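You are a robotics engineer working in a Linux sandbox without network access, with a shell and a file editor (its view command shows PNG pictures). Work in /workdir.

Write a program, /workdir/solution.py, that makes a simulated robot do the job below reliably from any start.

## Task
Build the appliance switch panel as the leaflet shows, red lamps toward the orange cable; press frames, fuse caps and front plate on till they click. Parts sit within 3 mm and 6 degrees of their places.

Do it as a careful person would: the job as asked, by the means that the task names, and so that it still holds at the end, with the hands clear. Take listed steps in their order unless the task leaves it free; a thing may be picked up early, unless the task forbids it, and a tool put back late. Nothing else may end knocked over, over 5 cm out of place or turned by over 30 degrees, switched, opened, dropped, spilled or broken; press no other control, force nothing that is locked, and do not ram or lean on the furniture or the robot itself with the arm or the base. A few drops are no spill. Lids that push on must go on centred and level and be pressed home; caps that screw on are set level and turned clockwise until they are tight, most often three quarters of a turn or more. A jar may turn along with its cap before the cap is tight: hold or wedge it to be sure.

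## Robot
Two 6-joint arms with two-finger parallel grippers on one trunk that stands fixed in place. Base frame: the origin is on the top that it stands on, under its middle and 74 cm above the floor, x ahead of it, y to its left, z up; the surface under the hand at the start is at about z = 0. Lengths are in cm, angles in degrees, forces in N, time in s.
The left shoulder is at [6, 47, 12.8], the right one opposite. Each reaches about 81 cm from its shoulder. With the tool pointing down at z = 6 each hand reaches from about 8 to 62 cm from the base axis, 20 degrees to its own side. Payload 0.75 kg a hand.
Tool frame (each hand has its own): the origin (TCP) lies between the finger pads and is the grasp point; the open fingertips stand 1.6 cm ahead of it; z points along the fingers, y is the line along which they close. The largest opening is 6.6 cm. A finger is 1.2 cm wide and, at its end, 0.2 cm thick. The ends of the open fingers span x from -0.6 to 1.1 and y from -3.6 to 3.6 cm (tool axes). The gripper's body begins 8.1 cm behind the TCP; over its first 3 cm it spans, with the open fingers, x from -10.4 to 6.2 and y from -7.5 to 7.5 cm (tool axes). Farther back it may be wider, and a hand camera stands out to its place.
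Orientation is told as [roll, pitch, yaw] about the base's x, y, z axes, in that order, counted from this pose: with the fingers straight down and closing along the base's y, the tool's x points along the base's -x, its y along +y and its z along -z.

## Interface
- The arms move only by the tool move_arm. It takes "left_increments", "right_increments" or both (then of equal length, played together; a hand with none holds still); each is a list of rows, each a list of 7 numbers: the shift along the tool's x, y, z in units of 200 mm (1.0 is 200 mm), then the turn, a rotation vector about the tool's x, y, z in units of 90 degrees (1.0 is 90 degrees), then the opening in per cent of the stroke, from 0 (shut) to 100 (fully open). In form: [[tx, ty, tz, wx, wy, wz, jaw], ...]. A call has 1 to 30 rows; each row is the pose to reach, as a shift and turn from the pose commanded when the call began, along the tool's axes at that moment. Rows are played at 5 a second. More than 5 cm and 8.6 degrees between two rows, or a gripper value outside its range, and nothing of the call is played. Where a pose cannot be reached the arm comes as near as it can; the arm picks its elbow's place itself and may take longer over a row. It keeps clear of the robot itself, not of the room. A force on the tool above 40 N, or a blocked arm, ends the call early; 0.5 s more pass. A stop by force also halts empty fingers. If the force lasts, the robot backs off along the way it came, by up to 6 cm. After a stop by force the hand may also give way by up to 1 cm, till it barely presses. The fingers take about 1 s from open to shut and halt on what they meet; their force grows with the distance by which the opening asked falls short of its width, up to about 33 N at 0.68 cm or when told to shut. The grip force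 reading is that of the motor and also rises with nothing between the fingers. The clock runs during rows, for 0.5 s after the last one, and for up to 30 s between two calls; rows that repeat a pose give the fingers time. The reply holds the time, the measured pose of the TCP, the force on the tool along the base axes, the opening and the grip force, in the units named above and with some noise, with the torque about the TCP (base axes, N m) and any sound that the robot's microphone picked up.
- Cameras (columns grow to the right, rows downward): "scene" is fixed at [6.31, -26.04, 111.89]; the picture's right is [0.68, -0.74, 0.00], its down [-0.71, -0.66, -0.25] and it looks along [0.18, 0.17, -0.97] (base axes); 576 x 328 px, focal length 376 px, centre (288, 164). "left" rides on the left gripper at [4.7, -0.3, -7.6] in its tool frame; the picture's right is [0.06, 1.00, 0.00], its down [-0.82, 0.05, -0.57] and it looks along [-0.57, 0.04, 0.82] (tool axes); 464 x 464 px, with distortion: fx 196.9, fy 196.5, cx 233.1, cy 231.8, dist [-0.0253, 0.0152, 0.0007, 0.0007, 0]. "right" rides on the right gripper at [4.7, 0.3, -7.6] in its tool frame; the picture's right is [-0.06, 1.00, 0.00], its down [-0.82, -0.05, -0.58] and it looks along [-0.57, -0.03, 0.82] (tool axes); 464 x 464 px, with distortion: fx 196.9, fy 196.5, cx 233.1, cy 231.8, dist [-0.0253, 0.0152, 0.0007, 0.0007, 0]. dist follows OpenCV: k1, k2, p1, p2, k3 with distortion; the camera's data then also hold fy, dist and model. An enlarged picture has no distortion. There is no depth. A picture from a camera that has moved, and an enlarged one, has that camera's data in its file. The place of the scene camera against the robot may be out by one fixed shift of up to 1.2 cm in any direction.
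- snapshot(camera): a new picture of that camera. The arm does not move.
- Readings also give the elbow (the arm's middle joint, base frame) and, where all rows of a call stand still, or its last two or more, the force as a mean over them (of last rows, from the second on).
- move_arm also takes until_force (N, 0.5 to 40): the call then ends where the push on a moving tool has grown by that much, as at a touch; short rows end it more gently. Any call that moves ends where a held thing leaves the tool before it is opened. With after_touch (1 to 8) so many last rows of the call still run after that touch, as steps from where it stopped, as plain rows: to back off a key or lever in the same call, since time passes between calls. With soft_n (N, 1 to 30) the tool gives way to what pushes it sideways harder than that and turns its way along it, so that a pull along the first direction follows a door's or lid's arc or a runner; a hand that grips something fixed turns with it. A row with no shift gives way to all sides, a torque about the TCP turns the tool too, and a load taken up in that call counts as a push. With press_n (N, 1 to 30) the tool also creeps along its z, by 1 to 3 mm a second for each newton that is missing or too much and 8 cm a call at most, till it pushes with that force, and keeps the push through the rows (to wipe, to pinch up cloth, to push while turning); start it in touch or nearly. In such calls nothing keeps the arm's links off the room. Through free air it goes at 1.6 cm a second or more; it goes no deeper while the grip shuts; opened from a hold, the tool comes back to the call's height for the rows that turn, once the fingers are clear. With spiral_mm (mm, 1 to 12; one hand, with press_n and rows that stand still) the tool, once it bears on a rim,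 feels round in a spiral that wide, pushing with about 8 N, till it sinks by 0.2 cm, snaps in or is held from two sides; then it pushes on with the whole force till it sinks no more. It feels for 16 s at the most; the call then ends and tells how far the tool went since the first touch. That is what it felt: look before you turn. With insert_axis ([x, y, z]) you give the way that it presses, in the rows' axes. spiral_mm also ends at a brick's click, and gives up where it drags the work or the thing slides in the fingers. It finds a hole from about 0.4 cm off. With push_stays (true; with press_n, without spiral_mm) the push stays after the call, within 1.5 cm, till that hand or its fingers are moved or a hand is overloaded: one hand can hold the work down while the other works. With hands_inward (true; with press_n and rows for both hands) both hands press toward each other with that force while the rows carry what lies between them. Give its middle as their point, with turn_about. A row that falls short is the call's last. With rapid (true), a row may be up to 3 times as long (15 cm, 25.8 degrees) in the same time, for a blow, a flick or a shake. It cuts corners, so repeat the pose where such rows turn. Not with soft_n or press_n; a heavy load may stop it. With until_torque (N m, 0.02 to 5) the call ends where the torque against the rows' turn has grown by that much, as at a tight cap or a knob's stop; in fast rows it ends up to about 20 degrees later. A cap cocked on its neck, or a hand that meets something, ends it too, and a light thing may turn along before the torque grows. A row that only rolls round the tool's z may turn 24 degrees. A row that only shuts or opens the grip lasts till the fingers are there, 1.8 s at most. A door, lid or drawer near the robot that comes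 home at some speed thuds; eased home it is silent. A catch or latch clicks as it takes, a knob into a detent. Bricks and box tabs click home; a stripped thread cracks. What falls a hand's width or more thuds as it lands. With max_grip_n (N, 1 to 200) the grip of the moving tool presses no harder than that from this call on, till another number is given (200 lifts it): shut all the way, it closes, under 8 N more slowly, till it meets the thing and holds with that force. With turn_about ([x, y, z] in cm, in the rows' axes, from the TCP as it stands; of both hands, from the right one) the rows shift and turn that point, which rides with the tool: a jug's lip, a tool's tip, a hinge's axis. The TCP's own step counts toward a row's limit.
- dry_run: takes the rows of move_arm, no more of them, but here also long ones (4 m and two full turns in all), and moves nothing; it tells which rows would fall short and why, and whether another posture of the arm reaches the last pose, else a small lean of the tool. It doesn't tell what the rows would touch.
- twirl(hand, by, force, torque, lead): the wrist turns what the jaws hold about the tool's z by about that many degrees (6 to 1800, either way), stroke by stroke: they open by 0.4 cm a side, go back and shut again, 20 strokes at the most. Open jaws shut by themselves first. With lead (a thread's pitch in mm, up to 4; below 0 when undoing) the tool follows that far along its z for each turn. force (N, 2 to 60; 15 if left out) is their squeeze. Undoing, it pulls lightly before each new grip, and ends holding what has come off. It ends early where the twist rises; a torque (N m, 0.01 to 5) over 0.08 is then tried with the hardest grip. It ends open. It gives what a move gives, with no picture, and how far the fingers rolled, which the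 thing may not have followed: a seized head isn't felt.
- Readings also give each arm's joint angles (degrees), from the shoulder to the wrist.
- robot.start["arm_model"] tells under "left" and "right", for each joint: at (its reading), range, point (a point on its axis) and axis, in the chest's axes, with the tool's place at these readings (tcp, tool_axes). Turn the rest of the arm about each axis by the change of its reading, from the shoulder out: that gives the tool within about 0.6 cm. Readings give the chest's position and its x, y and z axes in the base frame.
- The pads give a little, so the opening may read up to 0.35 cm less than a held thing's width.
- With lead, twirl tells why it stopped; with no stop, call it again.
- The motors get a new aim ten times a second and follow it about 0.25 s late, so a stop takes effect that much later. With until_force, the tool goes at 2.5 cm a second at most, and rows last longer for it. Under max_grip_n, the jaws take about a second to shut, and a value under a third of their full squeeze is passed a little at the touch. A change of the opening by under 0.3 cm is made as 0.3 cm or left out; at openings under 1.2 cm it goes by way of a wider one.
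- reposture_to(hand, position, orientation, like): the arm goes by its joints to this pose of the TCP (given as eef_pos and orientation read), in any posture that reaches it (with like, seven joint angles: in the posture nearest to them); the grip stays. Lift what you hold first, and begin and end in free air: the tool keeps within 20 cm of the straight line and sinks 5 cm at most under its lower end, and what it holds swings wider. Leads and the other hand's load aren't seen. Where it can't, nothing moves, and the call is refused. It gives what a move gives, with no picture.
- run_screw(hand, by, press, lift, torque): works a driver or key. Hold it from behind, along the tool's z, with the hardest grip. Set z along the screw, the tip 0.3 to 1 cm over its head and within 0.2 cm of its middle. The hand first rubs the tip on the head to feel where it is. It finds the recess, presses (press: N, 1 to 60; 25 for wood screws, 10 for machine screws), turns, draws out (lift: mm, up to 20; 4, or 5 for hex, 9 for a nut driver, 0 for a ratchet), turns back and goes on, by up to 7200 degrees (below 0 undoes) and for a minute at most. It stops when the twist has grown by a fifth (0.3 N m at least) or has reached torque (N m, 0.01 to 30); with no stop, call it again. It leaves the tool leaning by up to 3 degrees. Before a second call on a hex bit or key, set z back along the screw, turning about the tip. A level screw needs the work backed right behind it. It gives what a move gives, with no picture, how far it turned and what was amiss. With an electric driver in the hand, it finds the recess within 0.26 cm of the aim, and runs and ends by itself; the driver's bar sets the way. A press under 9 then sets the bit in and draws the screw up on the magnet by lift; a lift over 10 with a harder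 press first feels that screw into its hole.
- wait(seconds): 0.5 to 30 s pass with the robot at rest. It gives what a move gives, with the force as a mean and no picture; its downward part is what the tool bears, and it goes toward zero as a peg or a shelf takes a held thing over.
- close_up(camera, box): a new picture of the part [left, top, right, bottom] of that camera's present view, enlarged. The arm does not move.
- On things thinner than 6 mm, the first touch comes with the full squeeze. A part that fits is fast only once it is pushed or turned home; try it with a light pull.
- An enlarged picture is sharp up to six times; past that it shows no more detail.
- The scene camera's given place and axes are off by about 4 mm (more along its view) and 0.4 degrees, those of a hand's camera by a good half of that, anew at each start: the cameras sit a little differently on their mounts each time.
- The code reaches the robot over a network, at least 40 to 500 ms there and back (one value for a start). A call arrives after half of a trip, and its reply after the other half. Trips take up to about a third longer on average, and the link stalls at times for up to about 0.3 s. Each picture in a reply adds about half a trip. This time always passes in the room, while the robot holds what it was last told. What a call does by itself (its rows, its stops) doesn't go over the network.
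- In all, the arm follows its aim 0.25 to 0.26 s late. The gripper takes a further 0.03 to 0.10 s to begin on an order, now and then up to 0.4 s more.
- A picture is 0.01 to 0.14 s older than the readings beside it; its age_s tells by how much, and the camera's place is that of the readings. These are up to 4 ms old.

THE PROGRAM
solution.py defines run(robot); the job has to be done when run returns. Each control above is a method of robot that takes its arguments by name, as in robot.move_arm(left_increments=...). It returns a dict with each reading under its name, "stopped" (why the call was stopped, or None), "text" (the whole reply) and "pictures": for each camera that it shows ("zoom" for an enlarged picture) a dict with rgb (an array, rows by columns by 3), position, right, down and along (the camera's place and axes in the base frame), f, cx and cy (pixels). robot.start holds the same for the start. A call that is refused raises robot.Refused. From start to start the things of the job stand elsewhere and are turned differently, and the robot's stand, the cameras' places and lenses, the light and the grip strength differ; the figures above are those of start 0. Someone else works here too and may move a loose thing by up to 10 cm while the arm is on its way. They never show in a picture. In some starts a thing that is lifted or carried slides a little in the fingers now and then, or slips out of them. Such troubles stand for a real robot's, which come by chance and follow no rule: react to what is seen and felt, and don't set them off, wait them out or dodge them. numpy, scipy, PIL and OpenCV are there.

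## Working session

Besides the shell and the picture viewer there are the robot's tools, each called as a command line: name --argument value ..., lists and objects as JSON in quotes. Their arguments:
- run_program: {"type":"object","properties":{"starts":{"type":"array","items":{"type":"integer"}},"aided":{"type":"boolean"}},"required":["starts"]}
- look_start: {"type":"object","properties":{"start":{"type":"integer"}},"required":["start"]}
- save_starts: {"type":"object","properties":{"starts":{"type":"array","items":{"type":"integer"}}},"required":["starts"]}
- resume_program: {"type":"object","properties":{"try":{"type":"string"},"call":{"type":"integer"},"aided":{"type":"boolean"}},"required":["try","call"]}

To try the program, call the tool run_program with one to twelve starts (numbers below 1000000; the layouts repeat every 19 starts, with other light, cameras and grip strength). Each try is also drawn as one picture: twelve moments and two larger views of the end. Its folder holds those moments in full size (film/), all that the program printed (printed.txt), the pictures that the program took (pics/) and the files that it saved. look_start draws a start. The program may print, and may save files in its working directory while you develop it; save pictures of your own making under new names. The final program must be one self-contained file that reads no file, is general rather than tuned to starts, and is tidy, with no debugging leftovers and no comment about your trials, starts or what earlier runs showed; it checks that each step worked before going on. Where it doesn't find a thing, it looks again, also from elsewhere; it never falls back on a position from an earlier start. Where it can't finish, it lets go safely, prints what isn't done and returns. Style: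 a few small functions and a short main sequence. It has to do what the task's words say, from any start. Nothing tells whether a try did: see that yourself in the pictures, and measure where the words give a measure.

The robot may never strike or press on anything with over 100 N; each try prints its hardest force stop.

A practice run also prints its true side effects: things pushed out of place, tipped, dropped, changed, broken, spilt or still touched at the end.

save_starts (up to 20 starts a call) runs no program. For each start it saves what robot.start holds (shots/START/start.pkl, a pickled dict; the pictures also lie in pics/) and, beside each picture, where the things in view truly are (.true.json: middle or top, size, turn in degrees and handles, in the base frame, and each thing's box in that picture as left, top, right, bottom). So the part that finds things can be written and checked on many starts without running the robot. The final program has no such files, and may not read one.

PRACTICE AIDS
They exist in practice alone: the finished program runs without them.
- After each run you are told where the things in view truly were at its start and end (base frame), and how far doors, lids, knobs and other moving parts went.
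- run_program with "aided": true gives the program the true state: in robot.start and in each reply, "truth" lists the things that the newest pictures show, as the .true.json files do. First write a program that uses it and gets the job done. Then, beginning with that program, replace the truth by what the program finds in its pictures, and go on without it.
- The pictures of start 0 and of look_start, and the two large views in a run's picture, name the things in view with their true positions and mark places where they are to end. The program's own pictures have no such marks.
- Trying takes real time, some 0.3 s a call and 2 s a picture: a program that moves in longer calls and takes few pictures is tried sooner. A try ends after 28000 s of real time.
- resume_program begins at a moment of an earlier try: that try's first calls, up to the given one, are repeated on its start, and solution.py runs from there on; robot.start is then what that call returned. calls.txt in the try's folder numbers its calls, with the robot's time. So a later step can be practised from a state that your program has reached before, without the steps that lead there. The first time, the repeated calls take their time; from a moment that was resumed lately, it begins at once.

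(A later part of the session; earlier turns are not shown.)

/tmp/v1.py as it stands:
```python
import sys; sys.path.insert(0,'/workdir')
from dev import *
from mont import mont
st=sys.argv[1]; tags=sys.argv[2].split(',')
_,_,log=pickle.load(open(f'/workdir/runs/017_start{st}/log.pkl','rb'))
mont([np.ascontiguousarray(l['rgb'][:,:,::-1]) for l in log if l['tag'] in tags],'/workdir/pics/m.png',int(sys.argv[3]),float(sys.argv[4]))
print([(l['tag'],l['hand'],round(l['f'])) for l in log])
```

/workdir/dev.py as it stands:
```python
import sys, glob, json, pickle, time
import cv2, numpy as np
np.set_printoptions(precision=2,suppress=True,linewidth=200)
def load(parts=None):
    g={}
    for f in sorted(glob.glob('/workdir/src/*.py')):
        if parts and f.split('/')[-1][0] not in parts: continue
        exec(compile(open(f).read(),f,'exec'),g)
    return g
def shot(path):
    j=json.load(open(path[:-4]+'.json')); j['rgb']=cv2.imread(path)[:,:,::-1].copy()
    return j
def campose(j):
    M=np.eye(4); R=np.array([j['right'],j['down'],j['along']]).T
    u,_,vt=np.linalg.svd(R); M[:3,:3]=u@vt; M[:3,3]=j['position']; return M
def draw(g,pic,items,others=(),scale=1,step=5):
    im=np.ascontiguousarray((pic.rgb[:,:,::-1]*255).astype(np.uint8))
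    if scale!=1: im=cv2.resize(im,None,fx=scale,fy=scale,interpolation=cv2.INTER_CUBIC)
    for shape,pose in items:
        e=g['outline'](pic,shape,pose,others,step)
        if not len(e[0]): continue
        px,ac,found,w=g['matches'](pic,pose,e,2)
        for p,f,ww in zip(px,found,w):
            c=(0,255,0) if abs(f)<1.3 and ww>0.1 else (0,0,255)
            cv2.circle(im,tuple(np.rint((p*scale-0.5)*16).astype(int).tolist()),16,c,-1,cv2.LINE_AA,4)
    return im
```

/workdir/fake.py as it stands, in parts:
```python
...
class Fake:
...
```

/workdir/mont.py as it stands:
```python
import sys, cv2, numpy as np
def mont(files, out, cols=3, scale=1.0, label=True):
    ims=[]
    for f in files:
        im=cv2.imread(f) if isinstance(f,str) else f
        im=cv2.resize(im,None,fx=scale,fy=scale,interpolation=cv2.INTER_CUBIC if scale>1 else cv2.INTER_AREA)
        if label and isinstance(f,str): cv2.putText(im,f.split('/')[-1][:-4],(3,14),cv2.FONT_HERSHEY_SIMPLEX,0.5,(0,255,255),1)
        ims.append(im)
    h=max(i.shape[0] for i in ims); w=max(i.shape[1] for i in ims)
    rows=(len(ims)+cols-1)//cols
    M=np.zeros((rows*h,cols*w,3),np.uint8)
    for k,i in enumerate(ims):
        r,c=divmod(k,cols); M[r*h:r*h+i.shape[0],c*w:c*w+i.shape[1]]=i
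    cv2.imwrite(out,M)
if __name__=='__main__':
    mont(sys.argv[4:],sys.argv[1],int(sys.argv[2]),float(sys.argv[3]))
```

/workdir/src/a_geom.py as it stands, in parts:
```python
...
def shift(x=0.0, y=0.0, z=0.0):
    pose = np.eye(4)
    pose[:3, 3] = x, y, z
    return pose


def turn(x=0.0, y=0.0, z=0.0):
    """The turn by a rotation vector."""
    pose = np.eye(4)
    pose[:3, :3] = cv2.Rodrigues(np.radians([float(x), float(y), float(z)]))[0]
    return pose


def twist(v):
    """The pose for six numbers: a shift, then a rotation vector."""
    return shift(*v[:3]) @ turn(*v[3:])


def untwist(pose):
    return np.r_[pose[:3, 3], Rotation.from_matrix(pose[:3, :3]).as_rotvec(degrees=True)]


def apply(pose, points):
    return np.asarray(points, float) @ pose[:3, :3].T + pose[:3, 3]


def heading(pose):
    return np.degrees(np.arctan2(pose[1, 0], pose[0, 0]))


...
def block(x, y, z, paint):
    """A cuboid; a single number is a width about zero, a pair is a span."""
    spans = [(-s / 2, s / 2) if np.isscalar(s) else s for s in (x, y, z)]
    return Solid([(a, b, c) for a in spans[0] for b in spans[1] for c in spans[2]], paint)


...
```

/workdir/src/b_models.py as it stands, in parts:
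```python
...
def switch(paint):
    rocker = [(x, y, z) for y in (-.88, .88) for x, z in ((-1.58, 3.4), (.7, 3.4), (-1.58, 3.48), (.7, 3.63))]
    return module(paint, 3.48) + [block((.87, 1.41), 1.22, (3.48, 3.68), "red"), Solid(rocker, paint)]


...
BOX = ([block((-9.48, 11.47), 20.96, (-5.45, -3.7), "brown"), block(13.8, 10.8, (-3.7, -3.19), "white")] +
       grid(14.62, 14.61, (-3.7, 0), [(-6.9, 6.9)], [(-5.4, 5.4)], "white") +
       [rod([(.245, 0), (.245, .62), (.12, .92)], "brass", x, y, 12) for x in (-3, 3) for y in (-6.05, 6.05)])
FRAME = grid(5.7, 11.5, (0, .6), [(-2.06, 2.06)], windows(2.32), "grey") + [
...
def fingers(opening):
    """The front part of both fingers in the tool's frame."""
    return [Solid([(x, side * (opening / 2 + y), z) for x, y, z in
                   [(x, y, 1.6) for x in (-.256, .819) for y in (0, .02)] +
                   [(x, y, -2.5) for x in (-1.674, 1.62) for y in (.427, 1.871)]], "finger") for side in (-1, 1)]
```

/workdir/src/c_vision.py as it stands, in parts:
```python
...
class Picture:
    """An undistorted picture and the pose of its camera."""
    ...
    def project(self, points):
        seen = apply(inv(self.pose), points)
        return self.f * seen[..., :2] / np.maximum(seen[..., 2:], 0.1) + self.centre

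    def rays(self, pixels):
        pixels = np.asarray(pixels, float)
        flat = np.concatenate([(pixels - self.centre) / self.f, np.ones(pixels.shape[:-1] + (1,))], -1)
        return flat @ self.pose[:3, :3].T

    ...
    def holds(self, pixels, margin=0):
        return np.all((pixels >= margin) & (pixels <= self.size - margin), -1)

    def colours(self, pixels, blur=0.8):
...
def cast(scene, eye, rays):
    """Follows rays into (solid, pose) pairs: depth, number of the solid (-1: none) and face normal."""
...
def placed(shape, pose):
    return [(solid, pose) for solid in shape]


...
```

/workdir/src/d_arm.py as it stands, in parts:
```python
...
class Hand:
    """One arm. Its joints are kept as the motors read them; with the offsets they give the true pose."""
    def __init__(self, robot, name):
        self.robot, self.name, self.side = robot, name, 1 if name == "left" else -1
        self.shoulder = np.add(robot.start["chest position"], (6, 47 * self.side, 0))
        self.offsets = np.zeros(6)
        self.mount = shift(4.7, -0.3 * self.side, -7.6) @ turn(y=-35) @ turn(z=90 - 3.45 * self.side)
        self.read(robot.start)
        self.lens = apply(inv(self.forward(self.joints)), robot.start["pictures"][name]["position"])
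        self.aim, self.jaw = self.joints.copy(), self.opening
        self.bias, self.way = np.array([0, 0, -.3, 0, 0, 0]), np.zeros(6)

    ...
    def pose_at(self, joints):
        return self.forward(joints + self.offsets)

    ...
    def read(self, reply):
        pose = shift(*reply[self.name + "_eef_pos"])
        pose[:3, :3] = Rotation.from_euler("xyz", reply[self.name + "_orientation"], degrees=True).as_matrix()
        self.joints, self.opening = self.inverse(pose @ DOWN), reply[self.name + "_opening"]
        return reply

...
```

View /workdir/pics/m.png

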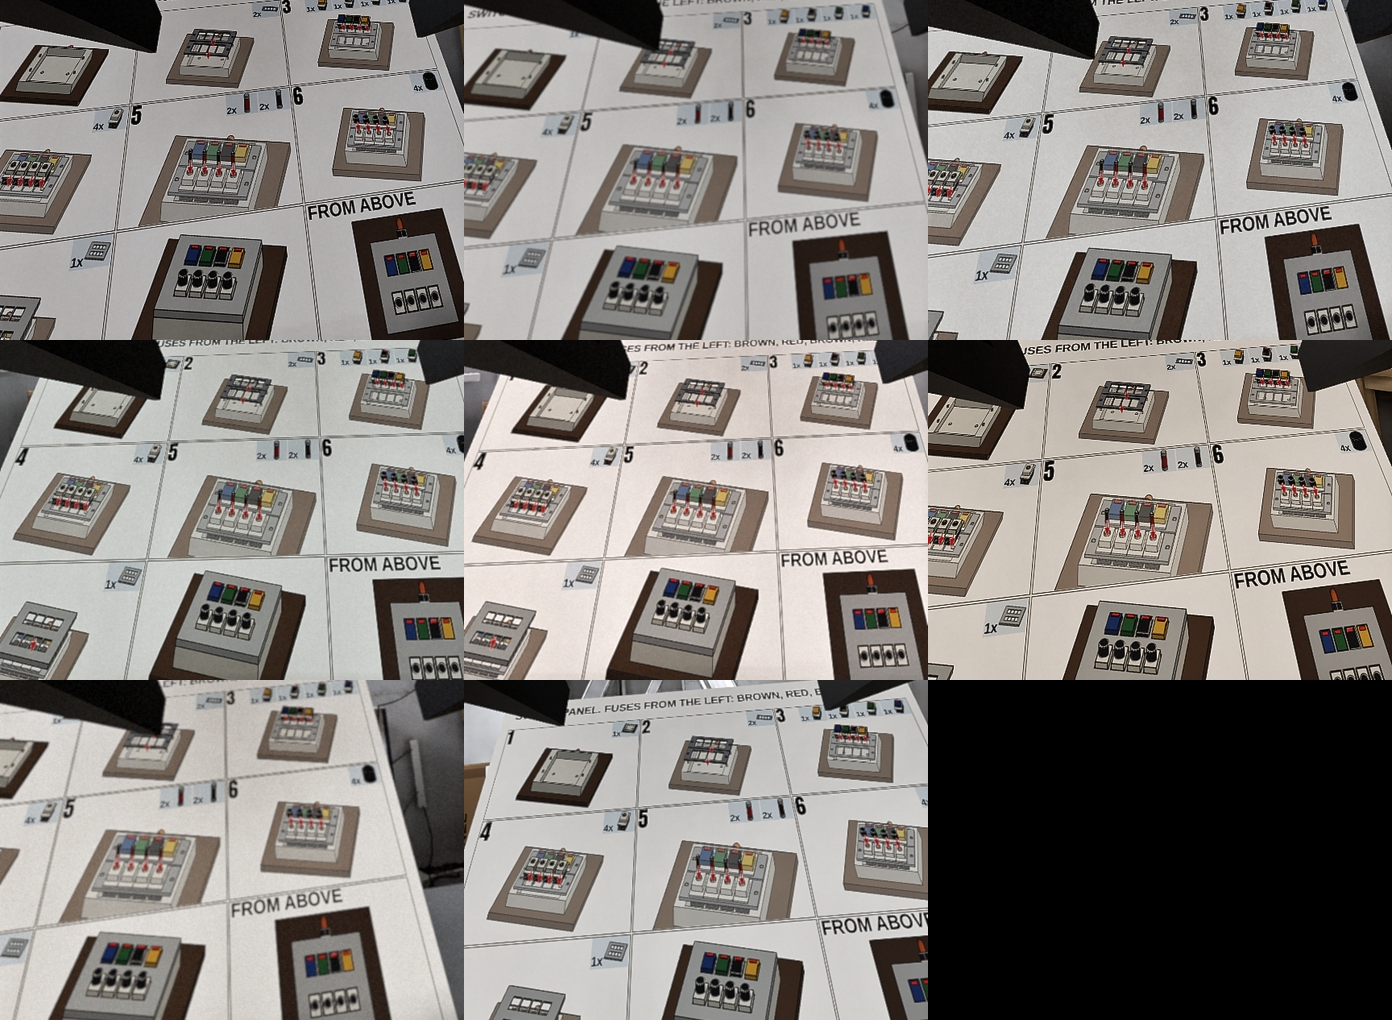

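```bash
cd /workdir; python3 - <<'E'
import re
s=open('src/b_models.py').read()
s=s.replace('''       [rod([(.245, 0), (.245, .62), (.12, .92)], "brass", x, y, 12) for x in (-3, 3) for y in (-6.05, 6.05)])''','''       [rod([(.245, 0), (.245, .62), (.12, .92)], "brass", x, y, 12) for x in (-3, 3) for y in (-6.05, 6.05)] +
       [block((9, 10.4), .9, (-3.7, -1.5), "orange")])''')
open('src/b_models.py','w').write(s)
E
cat > /tmp/cal3.py <<'E'
import sys; sys.path.insert(0,'/workdir')
from dev import *
from scipy.optimize import least_squares
from fake import Fake
g=load('abcd'); globals().update(g)
YB=[-9,1,1,1,6,6,6,1,1,1,-9,-9,1,1,1,6,1,-9,-9]
def adjust(hands, box, sights):
    """sights: (hand, joints, seen pose of the box in camera) or (hand, None, seen pose of tool in the camera)"""
    def unpack(x):
        for hand, part in zip(hands, x[4:].reshape(2, 12)):
            hand.offsets, hand.mount = part[:6], hand.nominal @ twist(part[6:])
        return box @ shift(*x[:3]) @ turn(z=x[3])
    def misses(x):
        pose = unpack(x)
        out=[x / PRIOR]
        for hand, joints, seen in sights:
            if joints is None: out.append(untwist(hand.mount @ seen) / (.04,.04,.05,.5,.5,.5))
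            else: out.append(untwist(inv(pose) @ hand.pose_at(joints) @ hand.mount @ seen) / (.03,.03,.04,.12,.12,.08))
        return np.concatenate(out)
    r=least_squares(misses, np.zeros(28), loss='soft_l1', f_scale=2, x_scale=PRIOR)
    return unpack(r.x), r
PRIOR=np.r_[5,5,.3,10,np.tile([2,.7,.7,3,1.5,4,.2,.2,.2,.25,.25,.25],2)]
out={}
for st in (0,2,3,4,6,7,8,9,10,11,12,13):
    chest,_,log=pickle.load(open(f'/workdir/runs/017_start{st}/log.pkl','rb'))
    F=Fake(2); F.start['chest position']=chest
    H={n:Hand(F,n) for n in('left','right')}
    for h in H.values(): h.nominal=h.mount
    box0=shift(33.5,YB[st],6.65); box=box0; sights=[]; sh=[]; t=time.time()
    for l in log:
        h=H[l['hand']]; tool=h.pose_at(l['joints']); p=Picture(l,tool@h.mount)
        if l['tag']=='fingers':
            f=Fit([p],fingers(l['opening']),tool,(),(.3,.3,.3,.3,.3,.3),.5); sh.append(f.share)
            sights.append((h,None,inv(p.pose)@f.pose@shift(x=.06)))
        if l['tag']=='box':
            oth=placed(fingers(l['opening']),tool)
            f=Fit([p],BOX,box,oth,(3,3,1,5,5,5),4); f=Fit([p],BOX,f.pose,oth,(3,3,1,5,5,5),.6); sh.append(f.share)
            if f.share>.55:
                sights.append((h,l['joints'],inv(p.pose)@f.pose)); box,r=adjust(list(H.values()),box0,sights)
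    print(st,np.array(sh),'box',box[:3,3],round(heading(box),2),'rms',np.sqrt((r.fun[28:]**2).mean()).round(2),'t',round(time.time()-t,1))
    for h in H.values(): print('    ',h.offsets,untwist(inv(h.nominal)@h.mount))
    out[st]=(box,{n:(h.shoulder,h.offsets,h.mount) for n,h in H.items()})
    for l in log: h=H[l['hand']]; l['tool']=h.pose_at(l['joints']); l['pose']=l['tool']@h.mount
    pickle.dump((box,log),open(f'/workdir/runs/017_start{st}/cal.pkl','wb'))
E
OMP_NUM_THREADS=1 python3 /tmp/cal3.py
```

```text
0 [0.55 0.82 0.46 0.81 0.76 0.58 0.82 0.37 0.82 0.82] box [33.85 -9.28  6.66] 0.61 rms 1.28 t 3.4
     [ 0.67  1.08 -0.7  -1.71 -0.48  1.33] [ 0.    0.37 -0.17 -0.38  1.52  0.85]
     [ 1.83  0.35 -0.24 -4.84 -1.22  3.41] [-0.22 -0.13 -0.25  0.1  -1.87 -0.84]
2 [0.65 0.81 0.84 0.82 0.82 0.65 0.82 0.83 0.8  0.87] box [33.24  0.87  6.72] -0.76 rms 1.04 t 5.3
     [-0.14 -0.42  0.27 -1.04 -0.64  0.63] [ 0.16  0.18 -0.08 -0.37  1.82  0.76]
     [-0.68 -0.32 -0.11  0.93  2.09  3.38] [-0.32  0.11 -0.18 -0.   -1.72 -0.75]
3 [0.68 0.77 0.79 0.81 0.81 0.63 0.84 0.8  0.71 0.84] box [33.73  1.07  6.71] 0.06 rms 0.93 t 4.8
     [ 1.29 -0.41  0.33 -2.87 -0.27 -1.5 ] [ 0.05  0.15 -0.23  0.03  1.73  0.87]
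     [ 0.47 -0.04 -0.24 -0.59 -0.9   1.69] [-0.11 -0.28 -0.04 -0.23 -1.71 -0.67]
4 [0.59 0.79 0.77 0.79 0.79 0.69 0.87 0.86 0.86 0.86] box [34.72  5.65  6.6 ] -0.22 rms 1.21 t 5.5
     [ 1.42  0.35 -0.65 -4.38 -2.39 -3.99] [ 0.13 -0.06 -0.07 -0.23  1.91  0.77]
     [-1.62  0.13 -0.02  2.16 -0.96 -1.04] [-0.06 -0.01 -0.06 -0.08 -1.65 -0.78]
6 [0.68 0.38 0.82 0.76 0.76 0.55 0.77 0.76 0.75 0.8 ] box [33.3   6.01  6.39] -0.68 rms 1.11 t 4.8
     [-1.64  0.96 -0.29  4.68  0.45 -0.14] [ 0.05 -0.03  0.02 -0.18  1.46  0.74]
     [ 0.36  0.52 -0.32 -1.2   1.24  3.31] [-0.16 -0.11 -0.36 -0.11 -1.88 -0.89]
7 [0.67 0.84 0.79 0.73 0.81 0.62 0.85 0.82 0.78 0.87] box [33.72  0.61  6.63] -1.36 rms 0.94 t 4.3
     [-0.88  0.15  0.08 -0.12 -2.88  2.23] [-0.1  -0.11  0.   -0.19  1.63  0.8 ]
     [-0.83 -0.18 -0.17  0.22  1.34  3.25] [-0.07  0.17 -0.17  0.08 -1.77 -0.82]
8 [0.63 0.86 0.83 0.85 0.8  0.69 0.85 0.81 0.74 0.81] box [33.43  1.53  6.65] 0.7 rms 0.88 t 4.8
     [ 0.5  -0.17  0.11  0.77  1.63 -3.69] [ 0.06 -0.01  0.01  0.17  1.92  0.96]
     [ 1.54  0.17 -0.43 -1.02 -2.04 -1.37] [-0.26  0.11  0.05 -0.11 -1.57 -0.72]
9 [0.67 0.79 0.78 0.72 0.76 0.58 0.86 0.81 0.76 0.86] box [34.12  1.15  6.52] 0.48 rms 1.0 t 4.7
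     [ 1.45 -0.33  0.52 -2.57 -1.07 -2.2 ] [ 0.11 -0.01  0.31 -0.23  1.84  0.64]
     [ 0.77  0.31 -0.41 -1.24 -2.08 -0.46] [-0.18  0.08 -0.33 -0.14 -2.04 -0.88]
10 [0.63 0.81 0.79 0.84 0.76 0.66 0.5  0.84 0.83 0.85] box [33.44 -8.67  6.77] -0.48 rms 0.92 t 4.7
     [ 0.29 -0.39  0.33 -0.26  0.5  -5.59] [0.14 0.26 0.05 0.08 1.72 0.53]
     [-1.42 -0.09 -0.92  4.44  1.61 -0.02] [-0.23 -0.   -0.06  0.03 -1.75 -0.71]
11 [0.5  0.78 0.77 0.78 0.74 0.59 0.82 0.82 0.8  0.83] box [32.71 -8.9   7.19] -0.08 rms 1.22 t 5.3
     [-0.22 -0.03 -0.27 -0.05  1.62 -1.5 ] [ 0.17  0.24  0.23 -0.13  1.65  0.91]
     [ 0.47  0.06 -0.64 -0.37  1.86  2.69] [-0.15  0.28  0.04 -0.49 -1.93 -0.52]
12 [0.7  0.88 0.86 0.86 0.85 0.69 0.85 0.79 0.83 0.83] box [33.97  0.94  6.53] -0.14 rms 0.95 t 5.0
     [ 0.    0.06  0.2  -0.39 -1.79  1.63] [ 0.12 -0.1  -0.2  -0.29  1.51  0.66]
     [ 1.83  0.27 -0.54 -4.26 -1.96  5.08] [-0.12 -0.01 -0.04 -0.13 -1.57 -0.65]
13 [0.71 0.82 0.84 0.81 0.82 0.64 0.76 0.77 0.79 0.81] box [33.52  0.87  6.51] -0.35 rms 0.88 t 5.0
     [ 0.31 -0.01  0.12 -1.3  -0.41  4.86] [ 0.08 -0.03 -0.02 -0.08  1.66  0.79]
     [-0.41  0.22 -0.12  0.11  0.99  3.76] [-0.1   0.09  0.04 -0.25 -1.73 -0.8 ]
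```

```bash
cd /workdir; python3 - <<'E'
s=open('src/d_arm.py').read()
s=s.replace("self.mount = shift(4.7, -0.3 * self.side, -7.6) @ turn(y=-35) @ turn(z=90 - 3.45 * self.side)","self.mount = turn(z=-3.45 * self.side) @ shift(4.7, 0, -7.6) @ turn(y=-35) @ turn(z=90)")
open('src/d_arm.py','w').write(s)
E
OMP_NUM_THREADS=1 python3 /tmp/cal3.py
```

```text
0 [0.56 0.83 0.76 0.81 0.76 0.79 0.82 0.79 0.82 0.82] box [33.67 -9.12  6.72] 0.7 rms 0.77 t 4.2
     [ 0.56  0.31 -0.49 -1.48  0.02  1.53] [ 0.02  0.14  0.27 -0.14 -0.05 -0.13]
     [ 2.06  0.46 -0.39 -4.78 -1.19  3.28] [-0.15 -0.14 -0.32  0.11 -0.14 -0.06]
2 [0.82 0.82 0.83 0.82 0.82 0.84 0.82 0.83 0.8  0.87] box [33.26  0.85  6.81] -0.68 rms 0.75 t 4.1
     [-0.13 -0.35  0.16 -1.07 -0.63  0.81] [ 0.08  0.2  -0.16 -0.34  0.07 -0.01]
     [-0.76 -0.36 -0.14  1.01  2.12  2.93] [-0.22  0.11 -0.21  0.04 -0.    0.05]
3 [0.89 0.79 0.79 0.81 0.82 0.82 0.84 0.8  0.71 0.84] box [33.74  1.06  6.81] 0.1 rms 0.63 t 4.5
     [ 1.29 -0.4   0.25 -2.89 -0.24 -1.19] [-0.03  0.17 -0.29  0.07  0.03  0.03]
     [ 0.42 -0.06 -0.29 -0.52 -0.88  1.33] [-0.02 -0.27 -0.1  -0.2   0.03  0.11]
4 [0.81 0.79 0.77 0.79 0.79 0.83 0.87 0.86 0.87 0.86] box [34.73  5.65  6.68] -0.16 rms 0.9 t 4.5
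     [ 1.46  0.34 -0.7  -4.43 -2.36 -3.75] [ 0.04 -0.07 -0.11 -0.21  0.16  0.  ]
     [-1.66  0.12 -0.03  2.23 -0.98 -1.49] [ 0.03  0.   -0.11 -0.04  0.05  0.05]
6 [0.85 0.43 0.82 0.77 0.77 0.69 0.79 0.76 0.75 0.8 ] box [33.28  6.    6.49] -0.56 rms 0.86 t 3.6
     [-1.64  0.97 -0.35  4.66  0.49  0.14] [-0.05 -0.01 -0.04 -0.15 -0.18 -0.12]
     [ 0.33  0.51 -0.34 -1.13  1.24  2.85] [-0.09 -0.08 -0.42 -0.06 -0.14 -0.06]
7 [0.87 0.84 0.79 0.73 0.81 0.81 0.86 0.82 0.77 0.87] box [33.72  0.6   6.7 ] -1.28 rms 0.65 t 3.9
     [-0.87  0.19  0.   -0.13 -2.87  2.52] [-0.19 -0.09 -0.06 -0.15 -0.06 -0.06]
     [-0.89 -0.22 -0.2   0.28  1.36  2.79] [ 0.02  0.18 -0.19  0.13 -0.07 -0.01]
8 [0.88 0.86 0.83 0.85 0.8  0.83 0.85 0.81 0.76 0.81] box [33.43  1.52  6.73] 0.74 rms 0.6 t 3.8
     [ 0.53 -0.17  0.05  0.73  1.67 -3.39] [-0.02 -0.   -0.04  0.19  0.2   0.13]
     [ 1.5   0.16 -0.47 -0.95 -2.03 -1.78] [-0.17  0.12  0.01 -0.06  0.14  0.12]
9 [0.86 0.79 0.78 0.72 0.76 0.72 0.87 0.81 0.76 0.87] box [34.12  1.14  6.61] 0.52 rms 0.63 t 4.3
     [ 1.46 -0.31  0.45 -2.59 -1.05 -2.07] [ 0.03  0.    0.25 -0.19  0.03 -0.06]
     [ 0.73  0.29 -0.45 -1.19 -2.06 -0.77] [-0.12  0.09 -0.37 -0.1  -0.26 -0.11]
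10 [0.82 0.83 0.79 0.85 0.76 0.85 0.5  0.84 0.83 0.85] box [33.44 -8.7   6.84] -0.33 rms 0.61 t 3.5
     [ 0.26 -0.34  0.24 -0.22  0.49 -5.6 ] [ 0.07  0.28 -0.01  0.12 -0.07 -0.17]
     [-1.53 -0.13 -0.93  4.55  1.65 -0.54] [-0.13  0.01 -0.09  0.09 -0.02  0.06]
11 [0.5  0.79 0.77 0.78 0.74 0.66 0.82 0.82 0.8  0.83] box [32.7  -8.89  7.22] 0.0 rms 1.13 t 4.5
     [-0.24 -0.13 -0.2  -0.03  1.6  -1.14] [ 0.09  0.23  0.26 -0.07 -0.01 -0.05]
     [ 0.44  0.03 -0.63 -0.33  1.86  2.5 ] [-0.09  0.27  0.04 -0.43 -0.06  0.12]
12 [0.88 0.88 0.86 0.86 0.86 0.84 0.85 0.8  0.83 0.83] box [33.98  0.94  6.63] -0.08 rms 0.77 t 4.3
     [ 0.02  0.07  0.13 -0.41 -1.76  1.93] [ 0.03 -0.09 -0.25 -0.25 -0.18 -0.18]
     [ 1.79  0.26 -0.58 -4.2  -1.96  4.67] [-0.03  0.   -0.09 -0.09  0.14  0.16]
13 [0.87 0.82 0.84 0.8  0.82 0.83 0.78 0.77 0.78 0.8 ] box [33.53  0.87  6.6 ] -0.29 rms 0.59 t 4.0
     [ 0.33  0.01  0.04 -1.34 -0.37  5.16] [-0.01 -0.02 -0.08 -0.05 -0.04 -0.05]
     [-0.45  0.22 -0.16  0.17  1.    3.35] [-0.02  0.11 -0.02 -0.21 -0.    0.01]
```

```bash
cd /workdir; python3 /tmp/v1.py 13 tile 4 0.75 >/dev/null; cp pics/m.png pics/m1.png; python3 /tmp/v1.py 11 tile 4 0.75 > /dev/null; python3 mont.py pics/m.png 1 1.0 pics/m1.png pics/m.png; python3 - <<'E'
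import json,glob
for st in (4,6,11,12,13,2,8,10,16,17,18):
    seen={}
    for f in glob.glob(f'/workdir/shots/{st}/**/*.true.json',recursive=True):
        d=json.load(open(f))
        d=d if isinstance(d,list) else d.get('things',d)
        for t in d:
            if 'switch module' in t['name']: seen[t['name']]=t
    if st in(12,13): print(st,list(seen.values())[:4])
E
```

```text
12 [{'name': 'fridge switch module', 'centre': [22.8, 40.1, 3.1], 'size': [2.5, 5.0, 3.7], 'yaw': -1.0, 'tilt': 0, 'foot_top_z': [1.2, 4.9], 'box': [441, 25, 475, 63]}, {'name': 'hood switch module', 'centre': [28.0, 40.0, 3.1], 'size': [2.5, 5.0, 3.7], 'yaw': 11.0, 'tilt': 0, 'foot_top_z': [1.2, 4.9], 'box': [414, 87, 470, 117]}, {'name': 'washer switch module', 'centre': [16.0, 17.0, 2.3], 'size': [2.5, 5.0, 3.7], 'yaw': -96.0, 'tilt': 76, 'foot_top_z': [-0.5, 5.2]}, {'name': 'hob switch module', 'centre': [17.2, 30.4, 2.4], 'size': [2.5, 5.0, 3.7], 'yaw': -73.0, 'tilt': 18, 'foot_top_z': [-0.2, 5.0], 'box': [392, -8, 426, 11]}]
13 [{'name': 'fridge switch module', 'centre': [20.0, 32.7, 3.1], 'size': [2.5, 5.0, 3.7], 'yaw': -72.0, 'tilt': 0, 'foot_top_z': [1.2, 4.9], 'box': [402, 32, 452, 95]}, {'name': 'hood switch module', 'centre': [23.7, 24.7, 3.1], 'size': [2.5, 5.0, 3.7], 'yaw': -94.0, 'tilt': 0, 'foot_top_z': [1.2, 4.9], 'box': [332, 82, 369, 127]}, {'name': 'washer switch module', 'centre': [13.1, -3.6, 1.9], 'size': [2.5, 5.0, 3.7], 'yaw': -15.0, 'tilt': 0, 'foot_top_z': [0.0, 3.7], 'box': [99, -3, 149, 29]}, {'name': 'hob switch module', 'centre': [16.8, 17.9, 2.3], 'size': [2.5, 5.0, 3.7], 'yaw': -100.0, 'tilt': 76, 'foot_top_z': [-0.5, 5.2], 'box': [292, 16, 326, 64]}]
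```

View /workdir/pics/m.png

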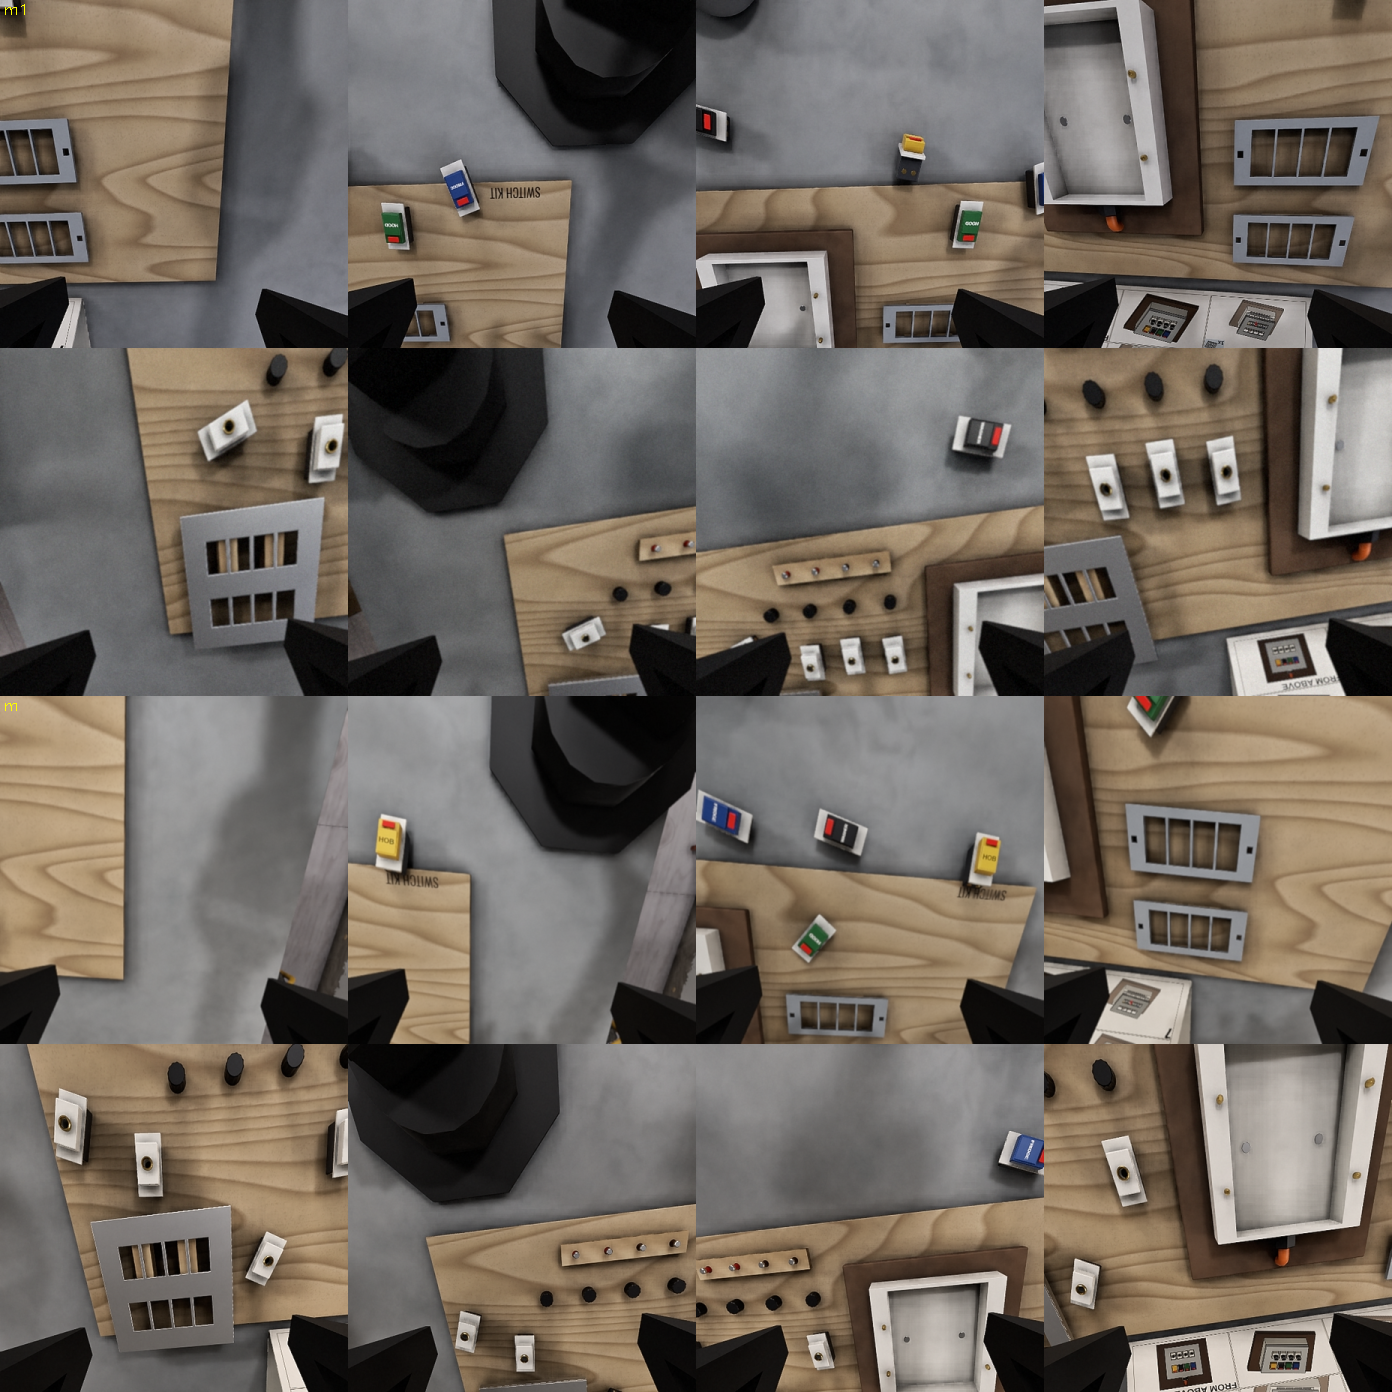

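```bash
cd /workdir; cat > /tmp/col.py <<'E'
import sys; sys.path.insert(0,'/workdir')
from dev import *
import re, collections
g=load('abcd'); globals().update(g)
T=collections.defaultdict(list)
for line in open('truth_all.txt'):
    if line.startswith('=='): st=int(line.split()[2]); continue
    m=re.match(r'\s+([a-z ]+) (\[.*?\]) (\[.*?\]) (\S+) (\S+) (\[.*?\])',line)
    T[st].append((m[1],eval(m[2]),float(m[4]),float(m[5]),eval(m[6])))
pickle.dump(dict(T),open('/workdir/truth.pkl','wb'))
YB=[-9,1,1,1,6,6,6,1,1,1,-9,-9,1,1,1,6,1,-9,-9]
SH={'fridge switch module':switch('blue'),'hood switch module':switch('green'),'washer switch module':switch('black'),'hob switch module':switch('yellow'),'fuse module':HOLDER,'grid frame':FRAME,'front plate':PLATE,'fuse cap':CAP}
S=collections.defaultdict(list)
def feat(c):
    l=np.log(c+.03); return np.c_[np.log(c.mean(1)+.03),l[:,0]-l[:,1],l[:,2]-l[:,1]]
for st in (0,2,3,4,6,7,8,9,10,11,12,13):
    box,log=pickle.load(open(f'/workdir/runs/017_start{st}/cal.pkl','rb'))
    W=box@shift(-33.5,-YB[st],-6.65)
    wb={}
    for l in log:
        if l['tag']=='box':
            p=Picture(l,l['pose']); pts=[(x,y,0) for x in(-5,-1,1,5) for y in(-6.3,6.3)]
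            c=np.median(p.colours(p.project(apply(box,pts))),0); wb.setdefault(l['hand'],[]).append(c)
    print(st,{k:(np.array(v).mean(1),(np.array(v)/np.array(v).mean(1)[:,None]).mean(0),(np.array(v)/np.array(v).mean(1)[:,None]).std(0).max().round(3)) for k,v in wb.items()})
    for l in log:
        if l['tag']!='tile': continue
        p=Picture(l,l['pose']); w=np.mean(wb[l['hand']],0); w=w/w.mean(); oth=placed(fingers(6.6),l['tool'])
        items=[('box',BOX,box)]+[(n,SH[n],W@shift(c[0],c[1],z[0])@turn(z=yaw+90)) for n,c,yaw,tilt,z in T[st] if n in SH and tilt==0]
        for n,sh,P in items:
            if not p.holds(p.project(P[:3,3]),30): continue
            f=Fit([p],sh,P,oth,(1,1,.2,1,1,3),1.2,3)
            if f.share<.5: continue
            px=p.project(apply(f.pose,np.concatenate([s.points for s in sh]))); lo,hi=np.clip(px.min(0),0,463),np.clip(px.max(0),0,463)
            G=np.stack(np.meshgrid(np.arange(lo[0],hi[0],1),np.arange(lo[1],hi[1],1)),-1)
            if G.size==0: continue
            d,wh,nr=cast(placed(sh,f.pose)+oth,p.pose[:3,3],p.rays(G.reshape(-1,2)))
            names=np.array([s.paint for s in sh]+['f','f','bg'])[wh]; names=np.char.add(names,np.where(nr[:,2]>.6,'','_side'))
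            for nm in set(names):
                if nm[0] in 'f' or nm[:2]=='bg': continue
                m=cv2.erode((names==nm).reshape(G.shape[:2]).astype(np.uint8),np.ones((3,3)))>0
                if m.sum()>5: S[nm].append(np.median(feat(p.colours(G[m])/w),0))
for nm in sorted(S):
    a=np.array(S[nm]); print(nm.ljust(12),len(a),'V',np.exp(np.percentile(a[:,0],[2,50,98]))-.03,'a',np.percentile(a[:,1],[2,50,98]),'b',np.percentile(a[:,2],[2,50,98]))
E
OMP_NUM_THREADS=1 python3 /tmp/col.py
```

```text
0 {'left': (array([0.81, 0.7 , 0.85, 0.78], dtype=float32), array([0.99, 0.99, 1.01], dtype=float32), np.float32(0.001)), 'right': (array([0.83, 0.81, 0.85, 0.8 ], dtype=float32), array([1.  , 1.  , 1.01], dtype=float32), np.float32(0.001))}Traceback (most recent call last):
  File "/tmp/col.py", line 41, in <module>
    if m.sum()>5: S[nm].append(np.median(feat(p.colours(G[m])/w),0))
                                              ~~~~~~~~~^^^^^^
  File "/workdir/src/c_vision.py", line 33, in colours
    got = cv2.remap(self.soft[blur], flat[..., 0], flat[..., 1], cv2.INTER_LINEAR, borderMode=cv2.BORDER_REPLICATE)
cv2.error: OpenCV(4.12.0) /io/opencv/modules/imgproc/src/imgwarp.cpp:1713: error: (-215:Assertion failed) dst.cols < SHRT_MAX && dst.rows < SHRT_MAX && src.cols < SHRT_MAX && src.rows < SHRT_MAX in function 'remap'
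```

```bash
cd /workdir; sed -i 's/feat(p.colours(G\[m\])\/w)/feat(p.colours(G)[m]\/w)/; s/print(st,{k:(np.array(v).mean(1),(np.array(v)\/np.array(v).mean(1)\[:,None\]).mean(0),.*$/print(st,*[(np.array(v).mean(1),(np.array(v)\/np.array(v).mean(1)[:,None]).mean(0))[i] for v in wb.values() for i in (0,1)])/' /tmp/col.py; OMP_NUM_THREADS=1 python3 /tmp/col.py
```

```text
0 [0.81 0.7  0.85 0.78] [0.99 0.99 1.01] [0.83 0.81 0.85 0.8 ] [1.   1.   1.01]
2 [0.75 0.85 0.8  0.81] [1.02 0.99 0.99] [0.76 0.75 0.76 0.77] [1.   1.   1.01]
3 [0.83 0.78 0.84 0.82] [1.02 1.   0.98] [0.86 0.87 0.85 0.87] [1. 1. 1.]
4 [0.78 0.81 0.84 0.81] [1. 1. 1.] [0.85 0.86 0.88 0.81] [1.02 1.   0.98]
6 [0.84 0.87 0.83 0.8 ] [1.04 0.99 0.97] [0.78 0.71 0.77 0.76] [1. 1. 1.]
7 [0.89 0.89 0.91 0.88] [0.95 1.01 1.05] [0.87 0.77 0.86 0.85] [1. 1. 1.]
8 [0.87 0.79 0.78 0.8 ] [0.99 1.   1.01] [0.8  0.84 0.81 0.79] [0.99 1.01 1.  ]
9 [0.63 0.64 0.66 0.61] [1.01 1.   0.99] [0.96 0.91 0.95 0.97] [1.02 1.   0.98]
10 [0.82 0.84 0.87 0.8 ] [1.   0.99 1.01] [0.85 0.79 0.81 0.87] [1.   0.99 1.01]
11 [0.75 0.85 0.82 0.78] [1.02 1.   0.97] [0.79 0.8  0.85 0.83] [1.03 1.   0.97]
12 [0.91 0.93 0.88 0.89] [0.99 1.   1.01] [0.85 0.77 0.8  0.82] [1.02 1.   0.98]
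13 [0.71 0.73 0.74 0.8 ] [1.01 0.99 1.  ] [0.76 0.78 0.84 0.78] [1.01 1.   0.99]
black        66 V [0.04 0.08 0.26] a [-0.01  0.03  0.07] b [0.01 0.04 0.11]
black_side   146 V [0.02 0.07 0.22] a [0.01 0.16 0.26] b [-0.29 -0.15  0.02]
blue         17 V [0.21 0.29 0.51] a [-0.52 -0.43 -0.16] b [0.34 0.64 0.72]
blue_side    11 V [0.17 0.26 0.43] a [-0.22 -0.14 -0.09] b [0.26 0.34 0.5 ]
brass        105 V [0.08 0.15 0.33] a [0.09 0.14 0.18] b [-0.43 -0.27 -0.16]
brass_side   30 V [0.28 0.39 0.45] a [0.12 0.16 0.18] b [-0.49 -0.39 -0.28]
brown        28 V [0.16 0.21 0.25] a [0.23 0.25 0.27] b [-0.22 -0.2  -0.17]
brown_side   23 V [0.09 0.19 0.23] a [0.24 0.26 0.32] b [-0.27 -0.23 -0.21]
green        15 V [0.21 0.25 0.53] a [-0.71 -0.63 -0.33] b [-0.52 -0.47 -0.2 ]
green_side   10 V [0.14 0.21 0.48] a [-0.46 -0.3  -0.15] b [-0.44 -0.28 -0.13]
grey         52 V [0.43 0.57 0.65] a [-0.04 -0.03 -0.03] b [0.05 0.06 0.07]
grey_side    42 V [0.18 0.26 0.54] a [-0.02  0.01  0.03] b [0.01 0.04 0.06]
orange       11 V [0.3  0.38 0.43] a [0.65 0.7  0.72] b [-0.72 -0.68 -0.65]
orange_side  13 V [0.06 0.13 0.2 ] a [0.08 0.68 0.71] b [-0.52 -0.42  0.01]
red          53 V [0.27 0.36 0.49] a [1.01 1.49 1.64] b [-0.36 -0.14  0.02]
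steel        1 V [0.58 0.58 0.58] a [-0.01 -0.01 -0.01] b [0.04 0.04 0.04]
white        197 V [0.55 0.77 0.91] a [-0.01  0.    0.01] b [-0.02 -0.    0.01]
white_side   114 V [0.37 0.64 0.86] a [-0.    0.01  0.05] b [-0.05 -0.01  0.  ]
yellow       12 V [0.43 0.58 0.77] a [0.11 0.17 0.19] b [-1.05 -0.97 -0.5 ]
yellow_side  7 V [0.28 0.41 0.6 ] a [0.16 0.21 0.28] b [-0.88 -0.58 -0.57]
```

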